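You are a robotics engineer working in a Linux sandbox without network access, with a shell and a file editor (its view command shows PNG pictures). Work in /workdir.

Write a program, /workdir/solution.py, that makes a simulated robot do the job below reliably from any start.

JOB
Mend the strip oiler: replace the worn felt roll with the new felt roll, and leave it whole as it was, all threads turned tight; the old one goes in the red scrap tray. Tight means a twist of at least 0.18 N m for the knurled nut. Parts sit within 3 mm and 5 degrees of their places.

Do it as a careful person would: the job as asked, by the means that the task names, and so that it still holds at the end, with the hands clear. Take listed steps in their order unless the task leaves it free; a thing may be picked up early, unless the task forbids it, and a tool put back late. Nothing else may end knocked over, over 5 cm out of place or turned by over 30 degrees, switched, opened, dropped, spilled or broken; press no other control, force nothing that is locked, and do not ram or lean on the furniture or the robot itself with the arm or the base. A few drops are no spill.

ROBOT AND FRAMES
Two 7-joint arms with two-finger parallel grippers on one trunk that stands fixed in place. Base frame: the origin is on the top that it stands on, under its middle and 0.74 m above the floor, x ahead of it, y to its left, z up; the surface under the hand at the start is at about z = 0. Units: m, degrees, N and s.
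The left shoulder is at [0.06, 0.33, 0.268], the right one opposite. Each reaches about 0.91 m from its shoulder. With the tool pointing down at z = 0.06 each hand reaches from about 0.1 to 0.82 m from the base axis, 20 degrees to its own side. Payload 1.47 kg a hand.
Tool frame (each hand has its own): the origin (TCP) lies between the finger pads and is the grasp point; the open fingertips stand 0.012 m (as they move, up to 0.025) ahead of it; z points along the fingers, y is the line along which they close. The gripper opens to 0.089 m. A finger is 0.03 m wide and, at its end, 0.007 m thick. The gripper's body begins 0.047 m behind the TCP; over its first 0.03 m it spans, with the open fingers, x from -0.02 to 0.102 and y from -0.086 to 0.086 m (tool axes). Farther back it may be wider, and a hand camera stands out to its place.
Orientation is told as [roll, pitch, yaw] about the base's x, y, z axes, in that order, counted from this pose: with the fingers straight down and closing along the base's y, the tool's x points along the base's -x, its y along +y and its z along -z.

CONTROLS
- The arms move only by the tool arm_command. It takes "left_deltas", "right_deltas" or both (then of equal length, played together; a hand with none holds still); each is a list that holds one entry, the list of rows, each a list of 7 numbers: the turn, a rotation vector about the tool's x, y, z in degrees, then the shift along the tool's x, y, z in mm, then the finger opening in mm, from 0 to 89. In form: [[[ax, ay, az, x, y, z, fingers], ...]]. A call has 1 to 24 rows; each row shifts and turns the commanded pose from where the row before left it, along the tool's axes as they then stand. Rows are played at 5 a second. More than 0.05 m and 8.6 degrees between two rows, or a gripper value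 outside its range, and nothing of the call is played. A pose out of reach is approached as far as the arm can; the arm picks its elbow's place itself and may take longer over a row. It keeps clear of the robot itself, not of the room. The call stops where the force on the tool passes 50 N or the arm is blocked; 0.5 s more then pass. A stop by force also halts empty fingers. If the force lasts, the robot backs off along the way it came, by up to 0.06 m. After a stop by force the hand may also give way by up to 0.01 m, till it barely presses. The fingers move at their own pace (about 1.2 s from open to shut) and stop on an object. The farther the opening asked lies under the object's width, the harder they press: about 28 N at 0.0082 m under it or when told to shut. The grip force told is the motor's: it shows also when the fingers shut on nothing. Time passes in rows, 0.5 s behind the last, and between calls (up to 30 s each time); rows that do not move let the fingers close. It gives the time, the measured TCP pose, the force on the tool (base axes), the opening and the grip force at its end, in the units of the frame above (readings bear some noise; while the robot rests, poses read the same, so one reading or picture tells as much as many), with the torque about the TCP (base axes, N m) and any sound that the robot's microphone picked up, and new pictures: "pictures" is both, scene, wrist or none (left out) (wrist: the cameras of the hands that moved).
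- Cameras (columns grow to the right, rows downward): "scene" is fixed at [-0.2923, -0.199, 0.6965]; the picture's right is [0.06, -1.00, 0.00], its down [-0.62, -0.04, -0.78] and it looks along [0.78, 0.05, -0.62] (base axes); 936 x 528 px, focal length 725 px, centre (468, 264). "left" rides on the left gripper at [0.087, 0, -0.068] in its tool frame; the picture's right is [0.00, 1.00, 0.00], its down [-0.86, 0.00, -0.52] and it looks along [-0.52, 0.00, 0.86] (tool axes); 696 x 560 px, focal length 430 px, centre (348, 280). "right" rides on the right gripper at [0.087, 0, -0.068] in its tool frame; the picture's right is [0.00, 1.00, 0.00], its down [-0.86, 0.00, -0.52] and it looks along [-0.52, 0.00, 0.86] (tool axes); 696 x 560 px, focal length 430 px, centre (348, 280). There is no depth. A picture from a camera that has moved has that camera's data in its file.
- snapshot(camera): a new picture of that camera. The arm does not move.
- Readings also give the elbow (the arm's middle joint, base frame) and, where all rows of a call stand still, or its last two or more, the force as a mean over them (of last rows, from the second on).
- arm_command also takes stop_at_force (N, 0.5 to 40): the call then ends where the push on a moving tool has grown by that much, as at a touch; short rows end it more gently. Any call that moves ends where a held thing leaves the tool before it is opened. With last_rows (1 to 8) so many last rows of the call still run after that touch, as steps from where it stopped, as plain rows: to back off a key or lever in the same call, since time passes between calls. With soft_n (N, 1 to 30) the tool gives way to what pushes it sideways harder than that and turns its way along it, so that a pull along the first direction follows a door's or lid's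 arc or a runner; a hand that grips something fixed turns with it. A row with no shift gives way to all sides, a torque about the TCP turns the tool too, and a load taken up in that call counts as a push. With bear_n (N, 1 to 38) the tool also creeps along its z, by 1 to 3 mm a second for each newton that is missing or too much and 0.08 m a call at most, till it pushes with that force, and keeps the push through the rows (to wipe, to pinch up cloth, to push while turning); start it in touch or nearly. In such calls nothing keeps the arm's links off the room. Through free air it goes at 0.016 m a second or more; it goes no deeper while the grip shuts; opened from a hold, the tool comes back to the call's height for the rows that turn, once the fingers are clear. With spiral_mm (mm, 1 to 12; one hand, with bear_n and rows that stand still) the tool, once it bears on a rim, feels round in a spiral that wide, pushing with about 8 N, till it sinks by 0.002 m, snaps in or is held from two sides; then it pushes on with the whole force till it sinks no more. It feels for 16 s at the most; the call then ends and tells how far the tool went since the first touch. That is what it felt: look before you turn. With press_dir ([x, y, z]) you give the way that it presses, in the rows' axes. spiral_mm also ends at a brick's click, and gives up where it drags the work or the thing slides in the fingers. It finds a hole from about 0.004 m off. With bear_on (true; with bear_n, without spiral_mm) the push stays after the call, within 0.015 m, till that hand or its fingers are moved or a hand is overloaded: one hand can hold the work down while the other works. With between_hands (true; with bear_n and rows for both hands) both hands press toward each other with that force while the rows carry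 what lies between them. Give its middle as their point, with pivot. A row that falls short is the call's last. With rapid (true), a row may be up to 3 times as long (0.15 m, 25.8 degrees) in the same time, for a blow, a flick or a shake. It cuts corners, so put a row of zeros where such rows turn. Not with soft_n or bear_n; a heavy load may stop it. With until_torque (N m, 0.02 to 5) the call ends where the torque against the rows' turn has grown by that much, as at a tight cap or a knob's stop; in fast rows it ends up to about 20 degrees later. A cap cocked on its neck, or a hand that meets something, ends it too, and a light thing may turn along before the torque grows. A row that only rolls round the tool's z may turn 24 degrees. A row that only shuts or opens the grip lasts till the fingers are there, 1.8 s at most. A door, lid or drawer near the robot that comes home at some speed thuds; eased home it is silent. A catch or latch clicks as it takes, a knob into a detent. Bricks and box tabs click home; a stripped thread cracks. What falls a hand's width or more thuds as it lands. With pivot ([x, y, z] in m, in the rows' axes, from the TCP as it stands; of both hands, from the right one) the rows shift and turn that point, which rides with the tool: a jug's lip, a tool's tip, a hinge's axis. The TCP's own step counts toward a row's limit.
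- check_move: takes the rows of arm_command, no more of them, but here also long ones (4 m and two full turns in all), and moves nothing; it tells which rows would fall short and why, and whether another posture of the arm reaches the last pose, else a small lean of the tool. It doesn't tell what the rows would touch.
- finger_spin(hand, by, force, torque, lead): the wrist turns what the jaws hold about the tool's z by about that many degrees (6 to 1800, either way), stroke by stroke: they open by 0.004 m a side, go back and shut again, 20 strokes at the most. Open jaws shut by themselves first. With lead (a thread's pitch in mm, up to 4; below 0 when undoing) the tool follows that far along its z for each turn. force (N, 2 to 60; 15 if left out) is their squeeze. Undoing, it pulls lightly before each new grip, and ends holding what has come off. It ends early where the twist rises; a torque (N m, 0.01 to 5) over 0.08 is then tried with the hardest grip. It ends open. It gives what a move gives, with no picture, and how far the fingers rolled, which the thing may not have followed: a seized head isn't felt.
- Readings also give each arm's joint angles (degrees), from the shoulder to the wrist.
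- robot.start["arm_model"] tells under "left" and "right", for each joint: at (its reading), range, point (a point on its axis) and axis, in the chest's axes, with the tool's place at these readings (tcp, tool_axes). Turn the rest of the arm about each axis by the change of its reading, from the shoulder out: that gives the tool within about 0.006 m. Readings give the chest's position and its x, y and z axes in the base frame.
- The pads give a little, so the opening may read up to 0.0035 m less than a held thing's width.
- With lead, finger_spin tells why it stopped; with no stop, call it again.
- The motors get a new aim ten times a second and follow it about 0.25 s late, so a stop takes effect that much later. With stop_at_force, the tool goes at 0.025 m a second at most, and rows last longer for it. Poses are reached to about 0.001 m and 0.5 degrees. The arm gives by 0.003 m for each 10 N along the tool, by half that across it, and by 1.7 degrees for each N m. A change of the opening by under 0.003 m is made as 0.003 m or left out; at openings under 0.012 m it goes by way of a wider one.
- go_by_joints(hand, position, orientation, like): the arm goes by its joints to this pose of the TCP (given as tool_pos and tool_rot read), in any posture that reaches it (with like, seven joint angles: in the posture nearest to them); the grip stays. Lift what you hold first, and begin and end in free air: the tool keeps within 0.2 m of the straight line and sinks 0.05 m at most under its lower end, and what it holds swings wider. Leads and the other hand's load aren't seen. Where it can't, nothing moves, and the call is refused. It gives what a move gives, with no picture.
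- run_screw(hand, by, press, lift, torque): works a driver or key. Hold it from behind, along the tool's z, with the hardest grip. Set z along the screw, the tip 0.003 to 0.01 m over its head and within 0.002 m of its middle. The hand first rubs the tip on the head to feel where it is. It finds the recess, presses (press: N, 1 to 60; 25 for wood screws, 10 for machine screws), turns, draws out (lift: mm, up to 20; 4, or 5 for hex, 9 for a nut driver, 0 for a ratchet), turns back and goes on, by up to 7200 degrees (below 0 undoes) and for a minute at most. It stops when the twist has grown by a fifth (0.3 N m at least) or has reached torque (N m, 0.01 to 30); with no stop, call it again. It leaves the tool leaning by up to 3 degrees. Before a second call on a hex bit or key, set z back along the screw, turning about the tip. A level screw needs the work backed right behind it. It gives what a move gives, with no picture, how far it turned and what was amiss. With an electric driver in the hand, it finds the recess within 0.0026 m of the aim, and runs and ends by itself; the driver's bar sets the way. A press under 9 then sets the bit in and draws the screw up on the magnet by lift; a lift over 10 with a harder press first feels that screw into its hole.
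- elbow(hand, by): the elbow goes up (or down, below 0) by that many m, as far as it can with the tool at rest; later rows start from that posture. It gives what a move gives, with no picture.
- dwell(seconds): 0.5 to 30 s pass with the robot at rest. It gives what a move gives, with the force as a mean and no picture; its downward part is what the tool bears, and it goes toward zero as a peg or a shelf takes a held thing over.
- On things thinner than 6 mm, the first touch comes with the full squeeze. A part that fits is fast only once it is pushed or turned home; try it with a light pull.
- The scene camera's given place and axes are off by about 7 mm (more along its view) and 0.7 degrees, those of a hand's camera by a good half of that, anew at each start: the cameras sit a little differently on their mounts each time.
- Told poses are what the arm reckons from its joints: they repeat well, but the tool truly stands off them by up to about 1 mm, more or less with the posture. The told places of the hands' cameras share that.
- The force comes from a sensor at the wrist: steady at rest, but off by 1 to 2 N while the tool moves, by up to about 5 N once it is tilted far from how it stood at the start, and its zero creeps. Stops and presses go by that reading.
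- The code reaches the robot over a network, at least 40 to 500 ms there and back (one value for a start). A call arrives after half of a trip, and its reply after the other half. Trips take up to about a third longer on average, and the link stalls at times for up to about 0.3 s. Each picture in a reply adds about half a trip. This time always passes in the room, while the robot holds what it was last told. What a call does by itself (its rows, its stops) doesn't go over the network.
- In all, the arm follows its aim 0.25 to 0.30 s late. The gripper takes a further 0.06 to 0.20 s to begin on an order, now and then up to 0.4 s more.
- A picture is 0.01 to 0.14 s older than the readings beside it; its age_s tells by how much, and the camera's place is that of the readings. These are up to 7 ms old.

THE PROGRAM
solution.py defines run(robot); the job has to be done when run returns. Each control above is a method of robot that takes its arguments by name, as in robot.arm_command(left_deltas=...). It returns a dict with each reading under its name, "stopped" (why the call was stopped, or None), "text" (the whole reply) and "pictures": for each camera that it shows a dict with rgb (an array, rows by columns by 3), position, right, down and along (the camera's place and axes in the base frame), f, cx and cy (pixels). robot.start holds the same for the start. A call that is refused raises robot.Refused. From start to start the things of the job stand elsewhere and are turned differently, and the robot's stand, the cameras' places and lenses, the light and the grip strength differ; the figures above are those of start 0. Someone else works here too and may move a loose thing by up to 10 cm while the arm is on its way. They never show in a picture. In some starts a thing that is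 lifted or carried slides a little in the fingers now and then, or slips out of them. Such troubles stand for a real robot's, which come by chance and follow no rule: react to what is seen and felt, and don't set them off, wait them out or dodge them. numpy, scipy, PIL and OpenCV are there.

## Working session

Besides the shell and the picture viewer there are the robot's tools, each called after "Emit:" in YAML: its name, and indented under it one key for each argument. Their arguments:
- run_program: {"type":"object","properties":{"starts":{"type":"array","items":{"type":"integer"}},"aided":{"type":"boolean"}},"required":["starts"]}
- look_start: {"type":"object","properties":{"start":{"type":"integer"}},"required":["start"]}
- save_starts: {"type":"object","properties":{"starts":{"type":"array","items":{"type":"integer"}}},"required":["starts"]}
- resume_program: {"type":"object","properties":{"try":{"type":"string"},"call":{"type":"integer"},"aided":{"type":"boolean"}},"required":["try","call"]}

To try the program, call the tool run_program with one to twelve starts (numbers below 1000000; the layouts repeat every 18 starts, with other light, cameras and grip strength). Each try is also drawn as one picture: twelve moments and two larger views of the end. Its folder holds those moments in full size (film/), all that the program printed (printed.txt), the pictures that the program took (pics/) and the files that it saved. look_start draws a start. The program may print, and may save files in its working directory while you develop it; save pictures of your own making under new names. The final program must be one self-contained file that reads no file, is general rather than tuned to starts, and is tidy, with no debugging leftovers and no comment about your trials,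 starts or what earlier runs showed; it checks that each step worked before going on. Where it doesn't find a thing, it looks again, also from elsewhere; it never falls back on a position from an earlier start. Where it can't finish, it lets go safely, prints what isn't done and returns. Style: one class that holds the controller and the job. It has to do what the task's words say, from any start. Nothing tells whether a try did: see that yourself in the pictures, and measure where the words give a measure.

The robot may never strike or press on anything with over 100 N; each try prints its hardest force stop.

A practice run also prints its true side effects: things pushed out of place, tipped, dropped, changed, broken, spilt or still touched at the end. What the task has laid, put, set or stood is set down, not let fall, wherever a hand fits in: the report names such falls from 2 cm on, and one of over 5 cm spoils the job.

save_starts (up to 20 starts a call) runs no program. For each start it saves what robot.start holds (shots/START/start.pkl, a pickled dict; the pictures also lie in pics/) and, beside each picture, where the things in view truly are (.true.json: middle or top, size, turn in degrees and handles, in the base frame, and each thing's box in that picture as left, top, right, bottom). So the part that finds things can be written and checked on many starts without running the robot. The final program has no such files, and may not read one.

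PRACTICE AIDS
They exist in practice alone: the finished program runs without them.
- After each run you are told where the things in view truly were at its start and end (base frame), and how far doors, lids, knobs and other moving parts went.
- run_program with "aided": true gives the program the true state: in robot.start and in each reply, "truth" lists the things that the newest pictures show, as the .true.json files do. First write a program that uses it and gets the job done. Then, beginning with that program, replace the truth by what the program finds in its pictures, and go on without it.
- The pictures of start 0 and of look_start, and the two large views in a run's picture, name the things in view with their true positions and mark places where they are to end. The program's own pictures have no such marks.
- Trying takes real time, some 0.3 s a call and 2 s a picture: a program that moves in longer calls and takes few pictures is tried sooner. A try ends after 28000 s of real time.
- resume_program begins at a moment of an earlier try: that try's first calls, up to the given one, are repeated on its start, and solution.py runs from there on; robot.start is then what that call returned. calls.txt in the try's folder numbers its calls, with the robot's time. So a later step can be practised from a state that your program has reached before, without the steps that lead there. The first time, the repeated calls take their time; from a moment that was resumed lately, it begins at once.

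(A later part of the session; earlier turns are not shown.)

```bash
cd /workdir/dev; cat src/p5_job.py src/p6_run.py
```

```text
    # ---- planning how to take and put -------------------------------------------------------

    def places_for(self, name, in_tool, purpose):
        """Poses at which the part may be let go, the preferred ones first."""
        if purpose == "seat":
            seat = shifted(self.seat_of(name), (name == "nut") * THREAD * UP)
            yaws = {"bridge": (0,), "nut": range(0, 360, 45)}.get(name, (0, 180))
            return [seat @ frame(yaw=yaw) for yaw in yaws]
        if purpose == "tray":
            return [self.where["tray"] @ frame((0, 0, 0.022), yaw) for yaw in range(0, 360, 30)]
        lie = setting_down(name, in_tool)
        return [frame(spot, yaw_of(self.where["oiler"]) + yaw) @ lie for spot in self.parking_spots(name)
                for yaw in (0, 180, 90, 270) if lie is not None]

    def parking_spots(self, name):
        """Spots of bare bench near the oiler, away from everything else and easy for the hand."""
        oiler, hand = self.where["oiler"], self.hand
        cells = grid([(centre - 0.36, centre + 0.36) for centre in oiler[:2, 3]], 0.02)
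        masks = [uncovered(view, self.things(but=["new roll"])) for view in self.wide_views]
        bare = paint_at(self.wide_views, masks, "bench", cells).mean(0).filled(0).astype(np.float32)
        room = np.minimum(*(gap_to(self.things(but=[name]) + TRUNK, cells + z * UP) for z in (0.01, 0.08)))
        room -= np.hypot(*SHAPES[name][0].half[:2])
        usable = (cv2.blur(bare, (5, 5)) > 0.6) & (room > 0.03)
        spots, room = cells[usable], room[usable]
        ease = np.array([ease_of(hand, hanging(spot + 0.03 * UP, bearing_of(hand, spot) + 180)) for spot in spots])
        apart = np.linalg.norm((spots - SHOULDERS[OTHER[hand]])[:, :2], axis=1)
        cost = (np.linalg.norm(spots - oiler[:3, 3], axis=1) - 2 * np.minimum(room, 0.075) - 0.3 * ease
                - 2 * np.minimum(apart, 0.36))
        chosen = []
        for spot in spots[np.argsort(cost)]:
            if len(chosen) < 6 and all(np.linalg.norm(spot - other) > 0.035 for other in chosen):
                chosen.append(spot)
        return chosen

    def lane_merit(self, hand, tool, opening, solids, load=()):
        """How well the hand fits at this pose and on its ways in and out: up to 1.3, or None."""
        lengths = np.linspace(0, HOVER, 4)[1:]
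        back, up = [backed(tool, length) for length in lengths], [shifted(tool, length * UP) for length in lengths]
        ease, gap = min(ease_of(hand, pose) for pose in (tool, back[-1], up[-1])), 0.008
        for poses, carried in (([tool], ()), (back, ()), (up, load)):
            if ease > 0 and gap > -LEEWAY:
                gap = self.clearance(hand, poses, opening, solids, carried, enough=gap)
        return gap / 0.008 + 0.3 * ease if ease > 0 and gap > -LEEWAY else None

    def putting_poses(self, hand, name, in_tool, purpose):
        """(merit, place) for each place at which the hand can put the part, best first."""
        solids, opening, found = self.things(but=[name]), GRIPS[name].openings[-1], []
        for rank, place in enumerate(self.places_for(name, in_tool, purpose)):
            merit = self.lane_merit(hand, place @ inverse(in_tool), opening, solids)
            if merit is not None:
                found.append((merit - 0.002 * rank, place))
        return sorted(found, key=lambda pair: -pair[0])

    def putting_merit(self, hand, name, in_tool, purpose):
        """How well a part held like this could be put afterwards, or None."""
        if purpose == "bench":
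            lie = setting_down(name, in_tool)
            gains = lie is not None and tilt_of(name, lie) < max(30, tilt_of(name, self.where[name]) - 45)
            return 1.3 - min(tilt_of(name, lie), 40) / 60 if gains else None
        puts = self.putting_poses(hand, name, in_tool, purpose)
        return puts[0][0] + 0.3 if puts else None

    def taking_poses(self, hand, name, purpose):
        """(merit, grasp) for the best ways to take the part that also let the hand put it."""
        pose, solids, found = self.where[name], self.things(but=[name]), []
        for grasp in grasps(name, pose):
            if len(found) >= 5 and found[4][0] > 1.2 - grasp.cost:
                break
            if any(distance(grasp.tool, tool) < 0.005 and turn_between(grasp.tool, tool) < 6 for tool in self.blocked):
                continue
            in_tool = inverse(grasp.tool) @ pose
            load = () if self.at_seat(name) else placed(SHAPES[name], in_tool)
            taking = self.lane_merit(hand, grasp.tool, grasp.opening, solids, load)
            if taking is None or (len(found) >= 5 and found[4][0] > taking - grasp.cost):
                continue
            putting = self.putting_merit(hand, name, squared_up(name, in_tool), purpose)
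            if putting is not None:
                found = sorted([*found, (min(taking, putting) - grasp.cost, grasp)], key=lambda pair: -pair[0])
        return found

    # ---- taking -----------------------------------------------------------------------------

    def approach(self, name, purpose):
        """Bring the open fingers of the better hand over the part; gives the grasp, or None."""
        @lru_cache(maxsize=None)
        def plan(hand):
            return self.taking_poses(hand, name, purpose)

        def merit(hand):
            return plan(hand)[0][0] if plan(hand) else -np.inf

        hands = [self.hand, OTHER[self.hand]]
        if merit(hands[0]) < 0.5 and merit(hands[1]) > merit(hands[0]) + 0.25:
            hands.reverse()
        for hand in filter(plan, hands):
            if hand != self.hand:
                self.work_with(hand)
                if name not in self.seated:
                    self.locate(name)
                plan.cache_clear()
            for _, grasp in plan(hand):
                if self.opening[hand] != grasp.opening:
                    self.fingers(hand, grasp.opening)
                if self.travel(hand, backed(grasp.tool, HOVER), [grasp.tool, shifted(grasp.tool, HOVER * UP)]):
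                    return grasp
        return None

    def take(self, name, grasp):
        """Close in on the part, free it, grip it and lift it."""
        hand, on_stud = self.hand, name == "nut" and self.at_seat(name)
        if not self.at_seat(name) and not self.is_there(name, 0.003):
            raise RuntimeError(f"the {name} has moved")
        self.settle(backed(grasp.tool, HOVER))
        if self.feel_toward(grasp.tool, 0.003):
            self.blocked.append(grasp.tool)
            raise RuntimeError(f"the fingers met something on their way to the {name}")
        self.settle(grasp.tool)
        self.seated.discard(name)
        if on_stud:
            self.unscrew()
        self.fingers(hand, 0)
        if abs(self.width(hand) - GRIPS[name].width + 1) > 4:
            raise RuntimeError(f"the fingers missed the {name}")
        self.held, self.in_tool = name, squared_up(name, inverse(self.tool(hand)) @ self.where.pop(name))
        self.slide(hand, shifted(self.tool(hand), HOVER * UP), 0.006, stop_at_force=15)
        self.see_in_hand()

    def see_in_hand(self):
        """Correct the held part's pose in the tool if the camera shows that it has slid."""
        if self.held == "worn roll":
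            return
        tool, view, shape = self.tool(self.hand), self.look(self.hand), SHAPES[self.held]
        view, best = view._replace(robot=view.robot[len(shape):]), Fit(tool @ self.in_tool, 0.4, 0)
        for slip in (0, 0.006, 0.012, 0.018):
            result = fit(shape, shifted(tool @ self.in_tool, -slip * UP), [view], self.things(),
                         (0.005, 0.001, 0.005, 1, 5, 2), (20, 10, 5, 3), tool[:3, :3])
            if result.count > 20 and result.support > best.support + 0.1 * (slip > 0):
                best = result
        seen = inverse(tool) @ best.pose
        if distance(seen, self.in_tool) > 0.002 or turn_between(seen, self.in_tool) > 3.5:
            self.in_tool = squared_up(self.held, seen)

    # ---- putting ----------------------------------------------------------------------------

    def carry(self, purpose):
        """Bring the held part over a place for it; gives that place."""
        hand, name = self.hand, self.held
        for _, place in self.putting_poses(hand, name, self.in_tool, purpose):
            goal = place @ inverse(self.in_tool)
            if self.travel(hand, shifted(goal, HOVER * UP), [goal, backed(goal, HOVER)]):
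                return place
        raise RuntimeError(f"the {hand} hand finds no way to put the {name} down")

    def press_down(self, rows, **options):
        """Bear lightly straight down for so many rows, giving way as the options say."""
        self.play(self.hand, [self.aim[self.hand]] * rows, bear_n=5,
                  press_dir=(-self.tool(self.hand)[2, :3]).tolist(), **options)

    def lower(self, place, purpose):
        """Set the held part down by touch; tells whether it came to rest as low as it should."""
        goal = place @ inverse(self.in_tool)

        def height():
            return self.tool(self.hand)[2, 3] - goal[2, 3]

        self.settle(shifted(goal, HOVER * UP))
        if not self.feel_toward(shifted(goal, -0.01 * UP), 0.0022):
            return False
        if purpose != "seat":
            return height() < (0.024 if self.held == "worn roll" else 0.008)
        tolerance = 0.005 if self.held == "new roll" else 0.0028
        for attempt in range(4):
            if height() < tolerance:
                break
            if attempt:
                self.press_down(3, spiral_mm=4)
            self.press_down(20, soft_n=2)
        return height() < tolerance

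    def put(self, purpose):
        """Carry the held part to its place, set it down, let it go and see that it stays."""
        hand, name = self.hand, self.held
        place = self.carry(purpose)
        if purpose == "tray" and not self.is_there("tray", 0.008):
            self.locate("tray")
            place = self.carry(purpose)
        self.see_in_hand()
        if not self.lower(place, purpose):
            if purpose == "bench":
                self.spoilt_spots += placed([rod("trim", 15, (0, 30))], frame(place[:3, 3] * [1, 1, 0]))
            raise RuntimeError(f"the {name} did not come to rest in its place")
        self.held, self.where[name] = None, place
        self.fingers(hand, GRIPS[name].openings[-1])
        if name == "nut" and purpose == "seat":
            self.screw_on()
        self.draw_back()
        if not self.is_there(name, 0.003) or name == "nut" and purpose == "seat":
            self.locate(name)
        if purpose == "tray" and not self.is_there("tray", 0.008):
            self.locate("tray")
            self.locate(name)

    def draw_back(self):
        """Take the working hand off the work: up with a part in it, else open and straight back."""
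        hand, tool = self.hand, self.tool(self.hand)
        if not self.held and self.opening[hand] == 0:
            self.fingers(hand, min(max(self.width(hand) + 10, 38), WIDE_OPEN))
        if tool[2, 3] < 0.17:
            self.play(hand, line(tool, shifted(tool, HOVER * UP) if self.held else backed(tool, HOVER), 0.01))

    # ---- the nut ----------------------------------------------------------------------------

    def unscrew(self):
        in_tool = inverse(self.tool(self.hand)) @ self.where["nut"]
        for _ in range(8):
            reply = self.use("finger_spin", self.hand, by=-1800, lead=-PITCH, force=30, torque=0.8)
            if "come off" in (reply["stopped"] or ""):
                self.where["nut"] = self.tool(self.hand) @ in_tool
                return
        raise RuntimeError("the nut does not come off")

    def screw_on(self):
        """Square the open fingers to the nut on the stud, run it down and tighten it."""
        hand, square = self.hand, grasps("nut", self.where["nut"])[0].tool
        self.settle(hanging(square[:3, 3], heading_and_lean(self.tool(hand))[0]))
        for _ in range(6):
            reply = self.use("finger_spin", hand, by=1800, lead=PITCH, force=30, torque=1.6 * TIGHT)
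            if reply["stopped"] and self.twist_borne() > 1.15 * TIGHT:
                self.nut_tight = True
                return
        raise RuntimeError("the nut does not get tight")

    def twist_borne(self):
        """Turn the nut on in small steps with the hardest grip; gives the most twist that it bears."""
        hand = self.hand
        zero, most = self.now[f"{hand}_moment"][2], 0.0
        self.fingers(hand, 0)
        for _ in range(8):
            self.play(hand, [self.aim[hand] @ frame(yaw=1.2)])
            most = max(most, self.now[f"{hand}_moment"][2] - zero)
            if most > 1.4 * TIGHT:
                break
        self.fingers(hand, GRIPS["nut"].openings[-1])
        return most

    # ---- the job ----------------------------------------------------------------------------

    def is_done(self, name, purpose):
        """Whether the part, as last seen, lies where it should; one that sits in its seat is noted."""
        pose = self.where[name]
        if (distance(pose, self.seat_of(name)) < 0.0028 and tilt_of(name, pose) < 4.5
                and (name != "nut" or self.nut_tight)):
            self.seated.add(name)
            self.reckon_from(self.where["oiler"])
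        if purpose == "seat" or name in self.seated:
            return purpose == "seat" and name in self.seated
        if purpose == "tray":
            return bool(np.all(np.abs((inverse(self.where["tray"]) @ pose)[:3, 3]) < (0.06, 0.04, 0.029)))
        room = gap_to(self.things(but=[name]), skin(placed(SHAPES[name], pose), 0.01)[0]).min()
        return tilt_of(name, pose) < 10 and room > 0.02

    def move(self, name, purpose, attempt):
        """One attempt at getting a part to its seat, the tray or the bench; tells whether it is there."""
        if self.held:
            self.put(purpose if attempt % 2 else "bench")
            return self.is_done(name, purpose)
        if name not in self.seated:
            self.locate(name)
            if self.is_done(name, purpose):
                return True
        # A part that cannot go straight to its place is first set down where it is easier to take.
        for goal in dict.fromkeys([purpose if tilt_of(name, self.where[name]) < 40 else "bench", "bench"]):
            grasp = self.approach(name, goal)
            if grasp:
                self.take(name, grasp)
                self.put(goal)
                return self.is_done(name, purpose)
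        raise RuntimeError(f"neither hand can get at the {name}")

    def persist(self, attempts, step, *arguments):
        """Repeat a step until it tells that it has worked."""
        for attempt in range(attempts):
            try:
                if attempt and self.hand:
                    self.draw_back()
                if step(*arguments, attempt):
                    return True
            except RuntimeError as trouble:
                print(f"Trouble: {trouble}.")
        return False

    def clear_away(self, attempt):
        """Set down whatever is still held and take the working hand out of the way."""
        if self.held and attempt < 2:
            self.put("bench")
        elif self.held:
            tool = self.tool(self.hand)
            self.feel_toward(shifted(tool, -tool[2, 3] * UP))
            self.where[self.held], self.held = self.tool(self.hand) @ self.in_tool, None
        if self.hand:
            self.draw_back()
            self.stand_aside(self.hand)
        return True

    def mend(self):
        left = list(STEPS)
        if self.persist(2, self.find_things):
            while left and self.persist(8, self.move, left[0].part, left[0].purpose):
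                left.pop(0)
        self.persist(4, self.clear_away)
        print("Not done: " + "; ".join(step.words for step in left) + "." if left else "The oiler is mended.")


def run(robot):
    OilerMender(robot).mend()
```

```bash
cd /workdir/dev; cat devlib.py devrun.py build.sh sum.sh st.py off.py
```

```text
# ======== development harness (not part of the final program) ========
import pickle, traceback, time
def true_poses(things):
    P = {}
    t = {x['name']: x for x in things}
    for k, n in (('tray', 'red scrap tray'), ('rest', 'roll rest'), ('leaflet', 'leaflet')):
        if n in t: P[k] = frame((*t[n]['centre'][:2], 0), t[n]['yaw'])
    for k, n in (('new roll', 'new felt roll'), ('worn roll', 'worn felt roll'), ('nut', 'knurled nut')):
        if n in t: P[k] = frame(t[n]['centre'], t[n]['yaw'])
    if 'oiler bridge' in t: P['bridge'] = frame(np.array(t['oiler bridge']['centre']) - [0, 0, .019], t['oiler bridge']['yaw'])
    return P

LOG = open('log.txt', 'w')
def log(*a): print(*a, file=LOG, flush=True)

class Dev(OilerMender):
    def __init__(s, robot):
        s.truth = {}; s.raw = {}; s.nview = 0; s.ncall = 0
        super().__init__(robot)
        s.note_truth(robot.start)
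    def note_truth(s, r):
        for t in r.get('truth') or []:
            o = s.raw.get(t['name'])
            if o and 'centre' in t and t['name'] != {'nut': 'knurled nut', 'bridge': 'oiler bridge', 'new roll': 'new felt roll', 'worn roll': 'worn felt roll'}.get(s.held) and np.linalg.norm(np.array(t['centre']) - o['centre']) > .003:
                log('      TRUTH', t['name'], t['centre'], t['yaw'], t['tilt'])
            s.raw[t['name']] = t
        s.truth.update(true_poses(r.get('truth') or []))
    def call(s, control, **a):
        r = super().call(control, **a); s.note_truth(r); s.ncall += 1
        h = a.get('hand') or a.get('camera') or ('left' if 'left_deltas' in a else 'right')
        n = s.now; rows = a.get(h + '_deltas')
        opt = {k: v for k, v in a.items() if not k.endswith('deltas') and k not in ('hand', 'camera')}
        extra = {k: v for k, v in r.items() if not k.startswith(('left', 'right', 'chest')) and k not in ('text', 'pictures', 'truth', 'time_s', 'stopped')}
        if control == 'check_move':
            if 'fall short' in r['text']: log('   check', r['text'][:200])
        elif control != 'snapshot':
            log(f"   .{s.ncall} t{n['time_s']} {control[:6]} {h[0]} n{len(rows[0]) if rows else ''} {opt or ''}", n[h + '_tool_pos'], n[h + '_tool_rot'], 'F', n[h + '_ft_force'], 'M', n[h + '_moment'], 'w', n[h + '_grip_width'], n[h + '_finger_force'], 'q', [round(q) for q in n[h + '_joint angles']], str(r.get('stopped') or '')[:130], extra or '')
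        return r
    def look(s, hand):
        v = super().look(hand); s.nview += 1
        pickle.dump(dict(hand=hand, picture=s.now['pictures'][hand], mount=s.mount[hand], robot=[tuple(x) for x in v.robot], tool=s.tool(hand), width=s.width(hand), truth=dict(s.raw), where=dict(s.where), held=s.held, in_tool=s.in_tool, call=s.ncall), open(f'view{s.nview:03d}.pkl', 'wb'))
        log(f'   .{s.ncall} view {s.nview}')
        if s.held:
            t = s.raw.get({'nut': 'knurled nut', 'bridge': 'oiler bridge', 'new roll': 'new felt roll', 'worn roll': 'worn felt roll'}[s.held])
            if t:
                c = apply(s.tool(hand) @ s.in_tool, [0, 0, .019 if s.held == 'bridge' else 0])
                log('      HELD', s.held, 'true-model in tool', (s.tool(hand)[:3, :3].T @ (np.array(t['centre']) - c) * 1e3).round(1), 'tilt', t['tilt'], 'model tilt', round(angle((s.tool(hand) @ s.in_tool)[:3, 2], UP), 1))
        return v

_fit = fit
def fit(shape, pose, views, others, *a, **k):
    r = _fit(shape, pose, views, others, *a, **k)
    f = r[0] if k.get('with_mount') else r
    name = next((n for n, x in SHAPES.items() if x is shape), 'assembly')
    if f.pose is not None:
        log(f'      fit {name} v{len(views)} sup {f.support:.2f} n{f.count} at', (f.pose[:3, 3] * 1e3).round(1), f'yaw {yaw_of(f.pose):.1f} moved', ((f.pose[:3, 3] - pose[:3, 3]) * 1e3).round(1), np.degrees(Rotation.from_matrix(f.pose[:3, :3] @ pose[:3, :3].T).as_rotvec()).round(1))
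    else:
        log(f'      fit {name} none')
    return r
def _wrap(name):
    f = getattr(OilerMender, name)
    def g(s, *a, **k):
        log('>>', name, *[x for x in a if isinstance(x, (str, int, float))])
        before = s.in_tool; t0 = time.process_time()
        try: r = f(s, *a, **k)
        except RuntimeError as e:
            if not hasattr(e, 'seen'): log('!!', e); e.seen = 1
            raise
        if name == 'see_in_hand' and s.in_tool is not before: log('   SLID', s.held, ((s.in_tool - before)[:3, 3] * 1e3).round(1), round(turn_between(before, s.in_tool), 1))
        if name == 'twist_borne': log('   TWIST', round(r, 2))
        if name == 'lower': log('   HEIGHT', s.held, a[1], r, round((s.tool(s.hand) - a[0] @ inverse(s.in_tool))[2, 3] * 1e3, 1))
        if name in ('is_there', 'is_done') and not r: log('   NOT', name, a[0])
        if name == 'taking_poses': log('   PLAN', a[0], [(round(m, 2), round(g.cost, 2)) for m, g in r[:2]], round(time.process_time() - t0, 1), 's')
        if name == 'locate':
            t = s.raw.get(NAMES.get(a[0])); p = s.where[a[0]]
            if t: log('   LOCATED', a[0], 'err', ((apply(p, [0, 0, .019 * (a[0] == 'bridge')]) - t['centre']) * 1e3).round(1), 'tilt', round(tilt_of(a[0], p)), t['tilt'])
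        return r
    setattr(Dev, name, g)
NAMES = {'nut': 'knurled nut', 'bridge': 'oiler bridge', 'new roll': 'new felt roll', 'worn roll': 'worn felt roll', 'tray': 'red scrap tray'}
for _n in ('move', 'take', 'put', 'locate', 'calibrate', 'unscrew', 'screw_on', 'survey', 'see_in_hand', 'twist_borne', 'lower', 'is_there', 'is_done', 'taking_poses', 'press_down', 'clear_away', 'find_things'):
    _wrap(_n)

def run(robot):
    m = Dev(robot)
    try:
        m.mend()
    finally:
        pickle.dump({k: v for k, v in m.__dict__.items() if k not in ('robot', 'wide_views')}, open('state.pkl', 'wb'))
cd /workdir/dev
cat src/p1_geometry.py src/p2_vision.py src/p3_motion.py src/p3b_parts.py src/p4_ctrl.py src/p5_job.py > core.py
cat core.py devlib.py ${1:-devrun.py} > ../solution.py
python -m py_compile ../solution.py
for d in $(ls -d /workdir/runs/$1_start* | sort -V); do echo "== $(basename $d) $(grep -c ' view ' $d/log.txt) views: $(tail -1 $d/printed.txt | cut -c1-40)"; grep -E "^!!|>> press_down|>> survey|TWIST|SLID|HEIGHT.*False|NOT|>> calibrate" $d/log.txt | tail -n +3 | cut -c1-100 | sed 's/^ *//' | paste -sd'|' | cut -c1-900; done
exec(open('core.py').read()); import pickle,time,sys,glob,re
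exec(open('off.py').read().split('\n',2)[2])
class R: pass
class U(pickle.Unpickler):
    def find_class(s,m,n): return globals()[n] if n in('Solid','View') else super().find_class(m,n)
def restore(run):
    f=glob.glob(f'/workdir/runs/{run}*')[0]
    r=R(); r.start=pickle.load(open('/workdir/shots/0/start.pkl','rb'))
    m=OilerMender(r); m.__dict__.update(pickle.load(open(f+'/state.pkl','rb')))
    m.wide_views=[]
    for k in range(1,7):
        d=pickle.load(open(f'{f}/view{k:03d}.pkl','rb')); m.wide_views.append(loadview(f'{f}/view{k:03d}.pkl',m.mount[d['hand']])[0])
    return m,f
import glob, pickle, time, sys
exec(open('src/p1_geometry.py').read()); exec(open('src/p2_vision.py').read())
def true_poses(t):
    P = {}
    for k, n in (('tray', 'red scrap tray'), ('rest', 'roll rest'), ('leaflet', 'leaflet')):
        if n in t: P[k] = frame((*t[n]['centre'][:2], 0), t[n]['yaw'])
    for k, n in (('new roll', 'new felt roll'), ('worn roll', 'worn felt roll'), ('nut', 'knurled nut')):
        if n in t: P[k] = frame(t[n]['centre'], t[n]['yaw'])
    if 'oiler bridge' in t:
        P['bridge'] = frame(np.array(t['oiler bridge']['centre']) - [0, 0, .019], t['oiler bridge']['yaw'])
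        P['oiler'] = P['bridge'] @ inverse(SEATS['bridge'])
    return P
def loadview(f, mount=None):
    d = pickle.load(open(f, 'rb'))
    return make_view(d['hand'], d['picture'], d['mount'] if mount is None else mount, [Solid(*x) for x in d['robot']]), d
def folder(i): return f'/workdir/runs/{"009" if i < 9 else "010"}_start{i}'
def load(i):
    L = [loadview(f) for f in sorted(glob.glob(folder(i) + '/view*.pkl'))]
    return [v for v, d in L], true_poses(L[-1][1]['truth'])
def err(p, t, sym=360):
    if p is None: return 'none'
    d = (p[:3, 3] - t[:3, 3]) * 1e3
    return f'{d[0]:5.1f},{d[1]:5.1f},{d[2]:5.1f} y{(yaw_of(p) - yaw_of(t) + sym / 2) % sym - sym / 2:5.1f}'
def draw(view, items, scale=1.0, matches=None):
    im = np.clip((view.colour * .35) ** .7 * 255, 0, 255).astype(np.uint8)[:, :, ::-1].copy()
    im = cv2.resize(im, None, fx=scale, fy=scale, interpolation=cv2.INTER_CUBIC if scale > 1 else cv2.INTER_AREA)
    for name, pose, col in items:
        if pose is None: continue
        sol = placed(SHAPES[name] if isinstance(name, str) else name, pose)
        eye = view.pose[:3, 3]
        for s in sol:
            p = outline(s, eye, .002)[0]
            p = p[in_sight(sol, eye, p, .004)]
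            for u in (project(view, p) + .5) * scale - .5:
                if 0 <= u[0] < im.shape[1] - 1 and 0 <= u[1] < im.shape[0] - 1: im[int(round(u[1])), int(round(u[0]))] = col
    return im
def tile(ims, cols):
    ims = list(ims)
    H = max(i.shape[0] for i in ims); W = max(i.shape[1] for i in ims)
    ims = [cv2.copyMakeBorder(i, 0, H - i.shape[0], 0, W - i.shape[1], 0) for i in ims]
    while len(ims) % cols: ims.append(ims[0] * 0)
    return np.vstack([np.hstack(ims[k:k + cols]) for k in range(0, len(ims), cols)])
```

```bash
cd /workdir/runs; for k in 4 6; do echo == $k; n=$(grep -n "TWIST" 023_start$k/log.txt | head -1 | cut -d: -f1); sed -n "$((n-14)),$((n+50))p" 023_start$k/log.txt | grep -v "arm_co. . n[0-9]* *\[" | cut -c1-230; done
```

```text
== 4
      TRUTH knurled nut [0.312, -0.21, 0.108] -16.0 0
   .202 t690.2 finger r n {'by': 1800, 'lead': 1.25, 'force': 30, 'torque': 0.288} [0.3116, -0.2104, 0.1291] [0.6, 0.6, -2.3] F [-0.1, -0.4, 0.2] M [0.06, -0.02, 0.0] w 0.0387 0.0 q [-25, -46, 51, 160, 40, 60, 175]  {'fingers roll
   .203 t713.5 finger r n {'by': 1800, 'lead': 1.25, 'force': 30, 'torque': 0.288} [0.3117, -0.2104, 0.1291] [-0.3, -0.2, -178.4] F [-0.1, -0.5, 0.3] M [0.07, -0.03, 0.0] w 0.0387 0.0 q [11, -31, 15, 162, 11, 49, 15] the twist at 
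>> twist_borne
   .204 t714.7 arm_co r n1  [0.3117, -0.2103, 0.1291] [-0.3, -0.2, -178.4] F [0.1, -0.1, 0.3] M [0.17, 0.04, 0.06] w 0.026 28.0 q [11, -31, 15, 162, 11, 49, 15]  
   .205 t715.5 arm_co r n1  [0.3117, -0.2103, 0.1291] [-0.3, -0.2, -178.9] F [0.0, -0.5, 0.3] M [0.13, -0.03, 0.24] w 0.026 28.2 q [11, -32, 15, 162, 11, 49, 16]  
   .206 t716.3 arm_co r n1  [0.3117, -0.2103, 0.1291] [-0.2, -0.2, 179.8] F [0.0, -0.9, 0.2] M [0.13, 0.0, 0.14] w 0.026 27.9 q [11, -32, 15, 162, 11, 49, 17]  
   .207 t717.2 arm_co r n1  [0.3117, -0.2103, 0.1291] [-0.2, -0.1, 178.4] F [-0.1, -0.6, 0.1] M [0.15, 0.0, 0.18] w 0.026 28.4 q [11, -32, 16, 162, 11, 49, 18]  
   .208 t718.0 arm_co r n1  [0.3117, -0.2103, 0.1291] [-0.2, -0.1, 177.4] F [-0.1, -0.9, 0.3] M [0.13, -0.02, 0.19] w 0.026 27.9 q [10, -32, 16, 162, 11, 49, 19]  
   .209 t718.8 arm_co r n1  [0.3117, -0.2103, 0.1291] [-0.2, -0.1, 176.1] F [0.1, -0.4, 0.2] M [-0.07, -0.03, 0.13] w 0.026 27.5 q [10, -32, 16, 162, 12, 49, 20]  
   .210 t719.6 arm_co r n1  [0.3117, -0.2103, 0.1291] [-0.2, -0.1, 174.7] F [-0.1, -0.6, 0.4] M [-0.06, -0.02, 0.17] w 0.026 27.8 q [10, -32, 16, 162, 12, 49, 22]  
   .211 t720.5 arm_co r n1  [0.3117, -0.2103, 0.129] [-0.2, -0.1, 173.6] F [-0.2, -0.7, 0.4] M [0.01, -0.03, 0.18] w 0.026 27.7 q [10, -32, 17, 162, 12, 49, 23]  
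   .212 t721.3 arm_co r n1  [0.3117, -0.2103, 0.129] [-0.2, -0.1, 172.5] F [0.0, -0.8, 0.3] M [-0.01, -0.03, 0.12] w 0.026 28.1 q [10, -32, 17, 162, 12, 49, 24]  
   .213 t722.5 arm_co r n1  [0.3117, -0.2103, 0.129] [-0.2, -0.1, 172.0] F [-0.1, -0.7, 0.1] M [0.1, -0.03, 0.0] w 0.0375 0.1 q [9, -32, 17, 162, 12, 49, 24]  
   TWIST 0.24
   .214 t724.2 arm_co r n5  [0.3115, -0.2111, 0.1739] [-0.7, -0.2, 171.4] F [0.1, -0.5, 0.1] M [0.07, 0.01, 0.0] w 0.0375 0.0 q [9, -37, 15, 158, 11, 59, 24]  
>> is_there nut 0.003
   .215 view 40
      fit nut v1 sup 1.00 n8 at [ 317.5 -210.2  115.7] yaw -51.0 moved [6.  0.1 0. ] [0. 0. 0.]
   NOT is_there nut
>> locate nut
   .217 t725.5 arm_co r n2  [0.311, -0.2112, 0.2247] [-0.7, -0.2, 171.4] F [-0.1, -0.3, 0.2] M [0.04, -0.01, 0.0] w 0.0375 0.1 q [9, -41, 14, 151, 10, 69, 24]  
   .218 t727.7 arm_co r n8  [0.3317, -0.2534, 0.2237] [-0.1, -0.2, 115.1] F [-0.2, -0.5, 0.1] M [0.07, -0.03, 0.0] w 0.0375 0.1 q [-8, -41, 20, 150, 14, 69, 67]  
   .219 t729.3 arm_co r n1  [0.332, -0.2534, 0.2238] [-0.1, -0.2, 115.1] F [0.1, -0.4, 0.2] M [0.06, 0.01, 0.0] w 0.0887 0.2 q [-8, -41, 20, 150, 14, 69, 67]  
   .220 view 41
   .222 t732.8 arm_co r n13  [0.3542, -0.1895, 0.2247] [-0.1, -0.4, -154.7] F [-0.2, -0.6, 0.0] M [0.1, -0.03, 0.0] w 0.0887 0.2 q [14, -28, 10, 144, 6, 65, -5]  
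   .223 view 42
   .225 t736.2 arm_co r n13  [0.2913, -0.1677, 0.225] [0.1, -0.1, -64.2] F [0.2, -0.4, 0.6] M [0.06, 0.03, 0.02] w 0.0887 0.1 q [37, -38, -1, 151, -1, 67, -80]  
   .226 view 43
      fit nut none
      fit nut none
      fit nut none
      fit nut none
      fit nut v3 sup 0.13 n62 at [ 351.4 -282.8   12.7] yaw -140.0 moved [-2.2  8.5  0. ] [0. 0. 0.]
      fit nut v3 sup 0.14 n63 at [ 349.  -278.    12.7] yaw 47.0 moved [-1.5  7.3  0. ] [0. 0. 7.]
      fit nut v3 sup 0.13 n62 at [ 346.3 -280.2   12.7] yaw 23.5 moved [-4.3  5.1  0. ] [ 0.  -0.  13.5]
      fit nut v3 sup 0.13 n62 at [ 349.5 -284.    12.7] yaw -152.4 moved [-1.   7.3  0. ] [ 0.   0.  17.6]
      fit nut v3 sup 0.42 n53 at [ 316.6 -208.   115.7] yaw -62.8 moved [5.1 2.3 0. ] [  0.    0.  -11.8]
      fit nut v3 sup 1.00 n31 at [ 311.3 -210.2  107.7] yaw -46.2 moved [-0.2  0.1 -8. ] [0.9 1.1 4.8]
      fit nut v3 sup 1.00 n30 at [ 311.3 -210.1  108. ] yaw -57.9 moved [-0.2  0.2  0. ] [ 0.   0.  -6.9]
      fit nut v3 sup 1.00 n32 at [ 311.3 -210.4  107.5] yaw -51.9 moved [-0.2 -0.1 -0.5] [ 1.1  1.4 -0.9]
      fit nut v3 sup 0.39 n54 at [ 316.8 -207.7  116. ] yaw -61.8 moved [5.3 2.6 0. ] [  0.    0.  -10.8]
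      fit nut v3 sup 1.00 n31 at [ 311.3 -210.2  107.7] yaw -45.9 moved [-0.2  0.  -8.3] [1.  1.2 5.1]
      fit nut v3 sup 0.10 n63 at [ 312.1 -208.8  124. ] yaw -69.6 moved [0.6 1.5 0. ] [  0.    0.  -18.6]
      fit nut v3 sup 0.25 n55 at [ 313.3 -210.6  123.1] yaw -63.4 moved [ 1.8 -0.3 -0.9] [ 10.1  -9.7 -12.7]
      fit nut v3 sup 0.04 n77 at [ 312.  -210.2  132. ] yaw -49.3 moved [0.5 0.1 0. ] [0.  0.  1.7]
      fit nut v3 sup 0.10 n83 at [ 311.8 -212.6  134.3] yaw -57.8 moved [ 0.3 -2.3  2.3] [-2.1  4.4 -6.8]
      fit nut v3 sup 0.14 n65 at [ 346.4 -276.3   16.7] yaw 41.1 moved [-4.1  6.   0. ] [-0.  -0.   1.1]
      fit nut v3 sup 0.13 n63 at [ 349.8 -279.9   16.7] yaw -140.2 moved [-3.7  8.4  0. ] [ 0.   0.  -0.2]
      fit nut v3 sup 0.14 n64 at [ 348.8 -280.4   16.7] yaw -150.6 moved [-1.7  7.8  0. ] [ 0.   0.  19.4]
      fit nut v3 sup 0.14 n65 at [ 344.7 -277.3   16.7] yaw 21.3 moved [-5.8  4.9  0. ] [ 0.   0.  11.3]
      fit nut v3 sup 0.15 n67 at [ 344.  -269.9   24.7] yaw 43.6 moved [-3.5  6.4  0. ] [0.  0.  3.6]
      fit nut v3 sup 0.15 n66 at [ 347.5 -273.4   24.7] yaw -136.1 moved [-3.   8.9  0. ] [-0.   0.   3.9]
      fit nut v3 sup 0.14 n65 at [ 344.4 -269.6   24.7] yaw 51.6 moved [-3.1  6.7  0. ] [  0.    0.  -18.4]
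      fit nut v3 sup 0.14 n66 at [ 343.8 -276.    24.7] yaw -158.4 moved [-3.7  6.2  0. ] [ 0.   0.  11.6]
      fit nut v3 sup 1.00 n32 at [ 311.5 -210.3  108. ] yaw -4.7 moved [-0.1  6.   0. ] [ 0.   0.  -4.7]
      fit nut v3 sup 1.00 n33 at [ 311.4 -210.1  108. ] yaw 85.5 moved [-0.1  6.1  0. ] [ 0.   0.  -4.5]
      fit nut v3 sup 1.00 n32 at [ 311.5 -210.3  108. ] yaw 175.3 moved [-0.1  6.   0. ] [ 0.   0.  -4.7]
      fit nut v3 sup 1.00 n33 at [ 311.4 -210.1  108. ] yaw -94.5 moved [-0.1  6.1  0. ] [ 0.   0.  -4.5]
      fit nut v3 sup 0.92 n12 at [ 311.8 -210.1  108. ] yaw 2.0 moved [-2.7  6.2  0. ] [0. 0. 2.]
      fit nut v3 sup 0.92 n12 at [ 311.8 -210.   108. ] yaw 91.7 moved [-2.7  6.3  0. ] [0.  0.  1.7]
      fit nut v3 sup 0.92 n12 at [ 311.8 -210.1  108. ] yaw -178.1 moved [-2.7  6.2  0. ] [0.  0.  1.9]
      fit nut v3 sup 0.92 n12 at [ 311.7 -210.   108. ] yaw -88.1 moved [-2.8  6.3  0. ] [-0.   0.   1.9]
      fit nut v3 sup 0.66 n38 at [ 311.5 -208.5  112.7] yaw -8.6 moved [-3.   7.7  0. ] [  0.    0.  -38.6]
      fit nut v3 sup 0.70 n37 at [ 310.7 -213.6  112.7] yaw 171.5 moved [-3.9  8.7  0. ] [  0.    0.  -28.5]
== 6
>> lower seat
   .224 t547.0 arm_co r n24 {'stop_at_force': 4.0} [0.3434, -0.1281, 0.1363] [0.0, 0.1, -46.5] F [0.2, 0.9, 0.4] M [-0.18, 0.16, 0.01] w 0.0255 27.7 q [43, -16, -8, 150, -3, 46, -96] stopped in row 22 (right hand): the force on th
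   HEIGHT nut seat True -0.2
   .225 t548.2 arm_co r n1  [0.3434, -0.1282, 0.1362] [0.0, 0.1, -46.5] F [0.5, 0.9, 0.2] M [-0.13, 0.11, 0.0] w 0.0377 0.0 q [43, -16, -8, 150, -3, 46, -96]  
>> screw_on
      TRUTH knurled nut [0.344, -0.128, 0.111] -17.0 0
   .226 t615.8 finger r n {'by': 1800, 'lead': 1.25, 'force': 30, 'torque': 0.288} [0.3433, -0.1279, 0.1322] [-0.2, 0.3, 12.5] F [0.4, 0.8, -0.2] M [-0.12, 0.08, -0.01] w 0.0389 0.0 q [-29, -32, 63, 148, 36, 54, 175]  {'fingers ro
      TRUTH knurled nut [0.344, -0.128, 0.108] 162.0 0
   .227 t678.8 finger r n {'by': 1800, 'lead': 1.25, 'force': 30, 'torque': 0.288} [0.3432, -0.1283, 0.1298] [0.7, 0.4, 12.3] F [0.4, 0.5, 0.5] M [-0.06, 0.09, -0.01] w 0.0389 0.0 q [-28, -31, 62, 148, 36, 54, 175]  {'fingers roll
   .228 t739.8 finger r n {'by': 1800, 'lead': 1.25, 'force': 30, 'torque': 0.288} [0.3439, -0.1281, 0.1277] [-0.1, -0.6, 174.0] F [0.3, 1.1, 0.3] M [-0.14, 0.07, -0.01] w 0.0389 0.0 q [4, -17, 32, 149, 13, 46, 31] the twist at th
>> twist_borne
   .229 t741.0 arm_co r n1  [0.3439, -0.1281, 0.1277] [0.0, -0.6, 174.1] F [0.5, 1.1, 0.2] M [-0.01, 0.12, 0.01] w 0.0261 27.8 q [4, -17, 32, 149, 13, 46, 31]  
   .230 t741.9 arm_co r n1  [0.3439, -0.1281, 0.1277] [0.0, -0.6, 173.3] F [0.4, 0.6, 0.6] M [-0.16, 0.07, 0.25] w 0.0261 27.9 q [4, -17, 32, 149, 13, 46, 32]  
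   .231 t743.1 arm_co r n1  [0.3439, -0.1281, 0.1277] [0.0, -0.6, 172.8] F [0.4, 1.1, 0.3] M [-0.13, 0.08, -0.01] w 0.0377 0.1 q [4, -17, 32, 150, 13, 46, 33]  
   TWIST 0.26
   .232 t744.7 arm_co r n5  [0.3444, -0.1285, 0.1733] [-0.1, -0.6, 172.8] F [0.4, 0.8, 0.2] M [-0.09, 0.09, -0.01] w 0.0377 0.0 q [4, -22, 30, 146, 14, 55, 31]  
>> is_there nut 0.003
   .233 view 44
      fit nut none
   NOT is_there nut
>> locate nut
   .235 t745.9 arm_co r n2  [0.3444, -0.1281, 0.2251] [-0.1, -0.5, 172.8] F [0.4, 0.9, 0.7] M [-0.12, 0.08, -0.02] w 0.0377 0.0 q [5, -26, 27, 140, 13, 65, 31]  
   .236 t747.9 arm_co r n7  [0.3712, -0.1675, 0.2241] [0.3, 0.1, 125.3] F [0.1, 1.0, 0.6] M [-0.13, 0.04, -0.02] w 0.0377 0.0 q [-7, -27, 31, 139, 15, 65, 69]  
   .237 t749.5 arm_co r n1  [0.3712, -0.1674, 0.2239] [0.3, 0.1, 125.4] F [0.0, 0.9, 0.5] M [-0.12, 0.03, -0.02] w 0.0887 0.0 q [-7, -27, 31, 139, 15, 65, 69]  
   .238 view 45
   .240 t753.0 arm_co r n13  [0.3824, -0.1007, 0.224] [0.2, 0.0, -144.8] F [0.0, 0.7, 0.5] M [-0.09, 0.01, -0.02] w 0.0887 0.0 q [9, -15, 24, 132, 7, 62, -6]  
   .241 view 46
   .243 t756.5 arm_co r n13  [0.3154, -0.0895, 0.2239] [0.1, 0.0, -54.6] F [0.5, 1.3, 0.3] M [-0.16, 0.09, -0.02] w 0.0887 0.1 q [26, -24, 16, 140, 7, 63, -88]  
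   .244 view 47
      fit nut v3 sup 0.10 n67 at [ 390.1 -193.2    8. ] yaw 0.7 moved [-1.1  7.2  0. ] [0.  0.  0.7]
      fit nut v3 sup 0.12 n67 at [ 390.5 -192.7    8. ] yaw 90.6 moved [-0.7  7.7  0. ] [0.  0.  0.6]
      fit nut v3 sup 0.12 n67 at [ 390.1 -193.2    8. ] yaw -179.5 moved [-1.1  7.2  0. ] [0.  0.  0.5]
      fit nut v3 sup 0.12 n66 at [ 389.4 -194.     8. ] yaw -89.5 moved [-1.8  6.3  0. ] [0.  0.  0.5]
      fit nut none
      fit nut none
      fit nut none
      fit nut none
      fit nut v3 sup 0.14 n63 at [ 388.5 -190.7   12.7] yaw 48.0 moved [-2.8  6.7  0. ] [-0.  0.  8.]
      fit nut v3 sup 0.13 n61 at [ 391.8 -194.4   12.7] yaw -134.9 moved [-2.5  8.9  0. ] [0.  0.  5.1]
      fit nut v3 sup 0.15 n62 at [ 389.1 -190.    12.7] yaw 58.6 moved [-2.1  7.4  0. ] [  0.    0.  -11.4]
      fit nut v3 sup 0.15 n62 at [ 393.9 -191.6   12.7] yaw -116.4 moved [-3.3  8.8  0. ] [ 0.  -0.  -6.4]
      fit nut v3 sup 0.49 n49 at [ 347.5 -125.2  115.7] yaw -52.2 moved [4.3 3.2 0. ] [ 0.   0.  -5.7]
      fit nut v3 sup 1.00 n31 at [ 343.2 -127.8  108.3] yaw -53.2 moved [-0.   0.6 -7.4] [-0.8  0.8 -6.8]
      fit nut v3 sup 0.97 n30 at [ 343.2 -127.9  108. ] yaw -46.8 moved [-0.   0.5  0. ] [ 0.   0.  -0.4]
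      fit nut v3 sup 1.00 n31 at [ 343.2 -127.7  108.3] yaw -46.0 moved [-0.   0.6  0.3] [-0.4  0.8  0.5]
      fit nut v3 sup 0.48 n50 at [ 347.7 -125.2  116. ] yaw -54.1 moved [4.4 3.2 0. ] [ 0.   0.  -7.6]
      fit nut v3 sup 1.00 n31 at [ 343.2 -127.9  108.2] yaw -54.3 moved [ 0.   0.5 -7.8] [-1.7  1.6 -7.8]
      fit nut v3 sup 0.16 n64 at [ 345.5 -127.8  124. ] yaw -50.2 moved [2.3 0.6 0. ] [ 0.   0.  -3.7]
      fit nut v3 sup 0.79 n39 at [ 343.4 -129.6  109.7] yaw -42.4 moved [  0.2  -1.3 -14.3] [-36.6  -6.3  -2. ]
      fit nut v3 sup 0.06 n77 at [ 345.6 -126.1  132. ] yaw -46.6 moved [2.4 2.3 0. ] [ 0.   0.  -0.2]
      fit nut v3 sup 0.17 n82 at [ 343.6 -127.4  136.8] yaw -60.7 moved [0.3 1.  4.8] [  9.7   1.3 -14.6]
      fit nut v3 sup 0.12 n66 at [ 387.9 -191.1   12. ] yaw 0.4 moved [-3.3  6.3  0. ] [0.  0.  0.4]
      fit nut v3 sup 0.12 n67 at [ 388.8 -189.8   12. ] yaw 90.7 moved [-2.4  7.5  0. ] [0.  0.  0.7]
      fit nut v3 sup 0.12 n67 at [ 388.3 -190.5   12. ] yaw -179.5 moved [-2.9  6.8  0. ] [0.  0.  0.5]
      fit nut v3 sup 0.12 n67 at [ 388.1 -190.8   12. ] yaw -89.7 moved [-3.1  6.5  0. ] [0.  0.  0.3]
      fit nut none
      fit nut none
      fit nut none
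      fit nut none
      fit nut v3 sup 0.13 n61 at [ 385.4 -189.2   16.7] yaw 36.1 moved [-5.8  5.2  0. ] [ 0.  -0.  -3.9]
      fit nut v3 sup 0.13 n61 at [ 390.1 -191.6   16.7] yaw -132.7 moved [-4.1  5.7  0. ] [ 0.   0.  -2.7]
      fit nut v3 sup 0.15 n61 at [ 387.7 -193.8   16.7] yaw -146.9 moved [-3.6  6.5  0. ] [-0.  -0.  13.1]
      fit nut v3 sup 0.15 n62 at [ 387.  -187.7   16.7] yaw 55.8 moved [-4.2  6.7  0. ] [  0.    0.  -14.2]
      fit nut v3 sup 0.12 n67 at [ 384.5 -185.5   20. ] yaw 0.5 moved [-3.7  5.9  0. ] [0.  0.  0.5]
      fit nut v3 sup 0.12 n68 at [ 385.  -184.8   20. ] yaw 90.5 moved [-3.3  6.6  0. ] [0.  0.  0.5]
```

```bash
cd /workdir/runs; for k in 4 6 10 13 15 18 19 21 26 27; do echo == $k; grep -E "finger . n.*'by': 1800|TWIST" 023_start$k/log.txt | head -5 | sed -E "s/\{'by[^}]*\}//; s/q \[[^]]*\]//; s/F \[[^]]*\] M \[[^]]*\]//" | cut -c1-290; done; sed -n 200,204p 023_start4/calls.txt | cut -c1-600
```

```text
== 4
   .201 t627.0 finger r n  [0.3122, -0.21, 0.1326] [-0.2, -0.2, -1.6]  w 0.0387 0.0   {'fingers rolled': 1210.0, 'strokes': 7}
   .202 t690.2 finger r n  [0.3116, -0.2104, 0.1291] [0.6, 0.6, -2.3]  w 0.0387 0.0   {'fingers rolled': 900.0, 'strokes': 6}
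   .203 t713.5 finger r n  [0.3117, -0.2104, 0.1291] [-0.3, -0.2, -178.4]  w 0.0387 0.0  the twist at the wrist rose to the torque asked for {'fingers rolled': 40.0, 'strokes': 2}
   TWIST 0.24
   .428 t1438.5 finger r n  [0.3124, -0.2109, 0.1396] [-0.2, 0.0, -70.1]  w 0.0 22.8  the grip shut on nothing {'fingers rolled': 10.0, 'strokes': 1}
== 6
   .226 t615.8 finger r n  [0.3433, -0.1279, 0.1322] [-0.2, 0.3, 12.5]  w 0.0389 0.0   {'fingers rolled': 1200.0, 'strokes': 7}
   .227 t678.8 finger r n  [0.3432, -0.1283, 0.1298] [0.7, 0.4, 12.3]  w 0.0389 0.0   {'fingers rolled': 900.0, 'strokes': 6}
   .228 t739.8 finger r n  [0.3439, -0.1281, 0.1277] [-0.1, -0.6, 174.0]  w 0.0389 0.0  the twist at the wrist rose to the torque asked for {'fingers rolled': 542.0, 'strokes': 6}
   TWIST 0.26
   .352 t1165.1 finger r n  [0.343, -0.128, 0.1379] [0.0, 0.2, -90.6]  w 0.0 22.4  the jaws are shut, and hold nothing {'fingers rolled': 0.0, 'strokes': 0}
== 10
   .197 t629.6 finger r n  [0.4672, -0.0127, 0.1341] [-0.2, -0.7, 54.8]  w 0.0387 0.0   {'fingers rolled': 1030.0, 'strokes': 7}
   .198 t694.3 finger r n  [0.4667, -0.0128, 0.131] [-1.0, -0.4, 64.2]  w 0.0387 0.1   {'fingers rolled': 890.0, 'strokes': 6}
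   .199 t732.9 finger r n  [0.4672, -0.0125, 0.1305] [0.4, 1.0, -155.0]  w 0.0385 0.0  the twist at the wrist rose to the torque asked for {'fingers rolled': 258.0, 'strokes': 4}
   TWIST 0.27
== 13
   .248 t693.3 finger r n  [0.3519, -0.1097, 0.1305] [0.3, 0.3, 56.5]  w 0.0389 0.0   {'fingers rolled': 1160.0, 'strokes': 7}
   .249 t757.1 finger r n  [0.3514, -0.1104, 0.1274] [-0.3, -0.3, 55.9]  w 0.0389 0.0   {'fingers rolled': 900.0, 'strokes': 6}
   .250 t783.5 finger r n  [0.3525, -0.1101, 0.1272] [0.1, 0.1, 160.1]  w 0.0389 0.2  the twist at the wrist rose to the torque asked for {'fingers rolled': 119.0, 'strokes': 3}
   TWIST 0.3
== 15
   .203 t574.9 finger l n  [0.4718, 0.0671, 0.1335] [0.3, 0.5, -7.3]  w 0.0386 0.2   {'fingers rolled': 1100.0, 'strokes': 7}
   .204 t637.7 finger l n  [0.472, 0.0668, 0.1301] [0.8, 0.2, -17.8]  w 0.0394 0.1   {'fingers rolled': 910.0, 'strokes': 6}
   .205 t664.1 finger l n  [0.472, 0.067, 0.1287] [0.4, -0.6, 37.2]  w 0.0398 0.1  the twist at the wrist rose to the torque asked for {'fingers rolled': 145.0, 'strokes': 3}
   TWIST 0.29
== 18
   .217 t693.3 finger r n  [0.3181, -0.1225, 0.1332] [-0.1, 0.8, 13.8]  w 0.0387 0.1   {'fingers rolled': 1200.0, 'strokes': 7}
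   .218 t756.9 finger r n  [0.3189, -0.1228, 0.1303] [0.7, 1.1, 13.9]  w 0.0387 0.1   {'fingers rolled': 900.0, 'strokes': 6}
   .219 t791.9 finger r n  [0.3187, -0.1229, 0.1292] [0.0, -0.9, -178.3]  w 0.0387 0.1  the twist at the wrist rose to the torque asked for {'fingers rolled': 183.0, 'strokes': 4}
   TWIST 0.32
   .390 t1370.0 finger r n  [0.3192, -0.1225, 0.1331] [-0.1, 0.0, 13.7]  w 0.0387 0.1   {'fingers rolled': 1200.0, 'strokes': 7}
== 19
   .195 t599.3 finger l n  [0.3873, 0.1103, 0.1326] [-0.2, -0.2, -8.7]  w 0.0387 0.1   {'fingers rolled': 1120.0, 'strokes': 7}
   .196 t663.2 finger l n  [0.3874, 0.1108, 0.1286] [-0.8, -0.3, -9.0]  w 0.0387 0.1   {'fingers rolled': 900.0, 'strokes': 6}
   .197 t688.9 finger l n  [0.3872, 0.1104, 0.1281] [-0.3, 0.6, 67.3]  w 0.0387 0.1  the twist at the wrist rose to the torque asked for {'fingers rolled': 139.0, 'strokes': 3}
   TWIST 0.28
   .285 t1063.8 finger l n  [0.3878, 0.1101, 0.1335] [0.0, -0.1, -8.1]  w 0.0387 0.0   {'fingers rolled': 1120.0, 'strokes': 7}
== 21
   .394 t820.7 finger l n  [0.4576, -0.0802, 0.1344] [0.2, -0.3, 126.2]  w 0.0076 27.8  the grip shut on nothing {'heard': 'thud', 'fingers rolled': 230.0, 'strokes': 2}
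   TWIST 0.24
== 26
   .286 t924.0 finger r n  [0.4442, -0.169, 0.1328] [-0.2, -0.2, 9.8]  w 0.0389 0.1   {'fingers rolled': 1210.0, 'strokes': 7}
   .287 t987.7 finger r n  [0.4435, -0.169, 0.1303] [0.1, 0.3, -0.7]  w 0.0389 0.0   {'fingers rolled': 910.0, 'strokes': 6}
   .288 t1012.9 finger r n  [0.4439, -0.169, 0.1298] [-0.2, -0.3, 159.0]  w 0.0389 0.1  the twist at the wrist rose to the torque asked for {'fingers rolled': 74.0, 'strokes': 2}
   TWIST 0.33
== 27
   .219 t627.5 finger l n  [0.2887, 0.0207, 0.1326] [-0.7, -0.3, -23.4]  w 0.0387 0.2   {'fingers rolled': 1140.0, 'strokes': 7}
   .220 t691.5 finger l n  [0.2894, 0.0201, 0.1288] [-0.4, 0.6, -23.9]  w 0.0387 0.1   {'fingers rolled': 900.0, 'strokes': 6}
   .221 t717.3 finger l n  [0.2898, 0.0203, 0.1284] [0.4, 0.3, 69.9]  w 0.0387 0.1  the twist at the wrist rose to the torque asked for {'fingers rolled': 138.0, 'strokes': 3}
   TWIST 0.31
200 559.2 s arm_command
201 627.0 s finger_spin
202 690.2 s finger_spin
203 713.5 s finger_spin
204 714.7 s arm_command
```

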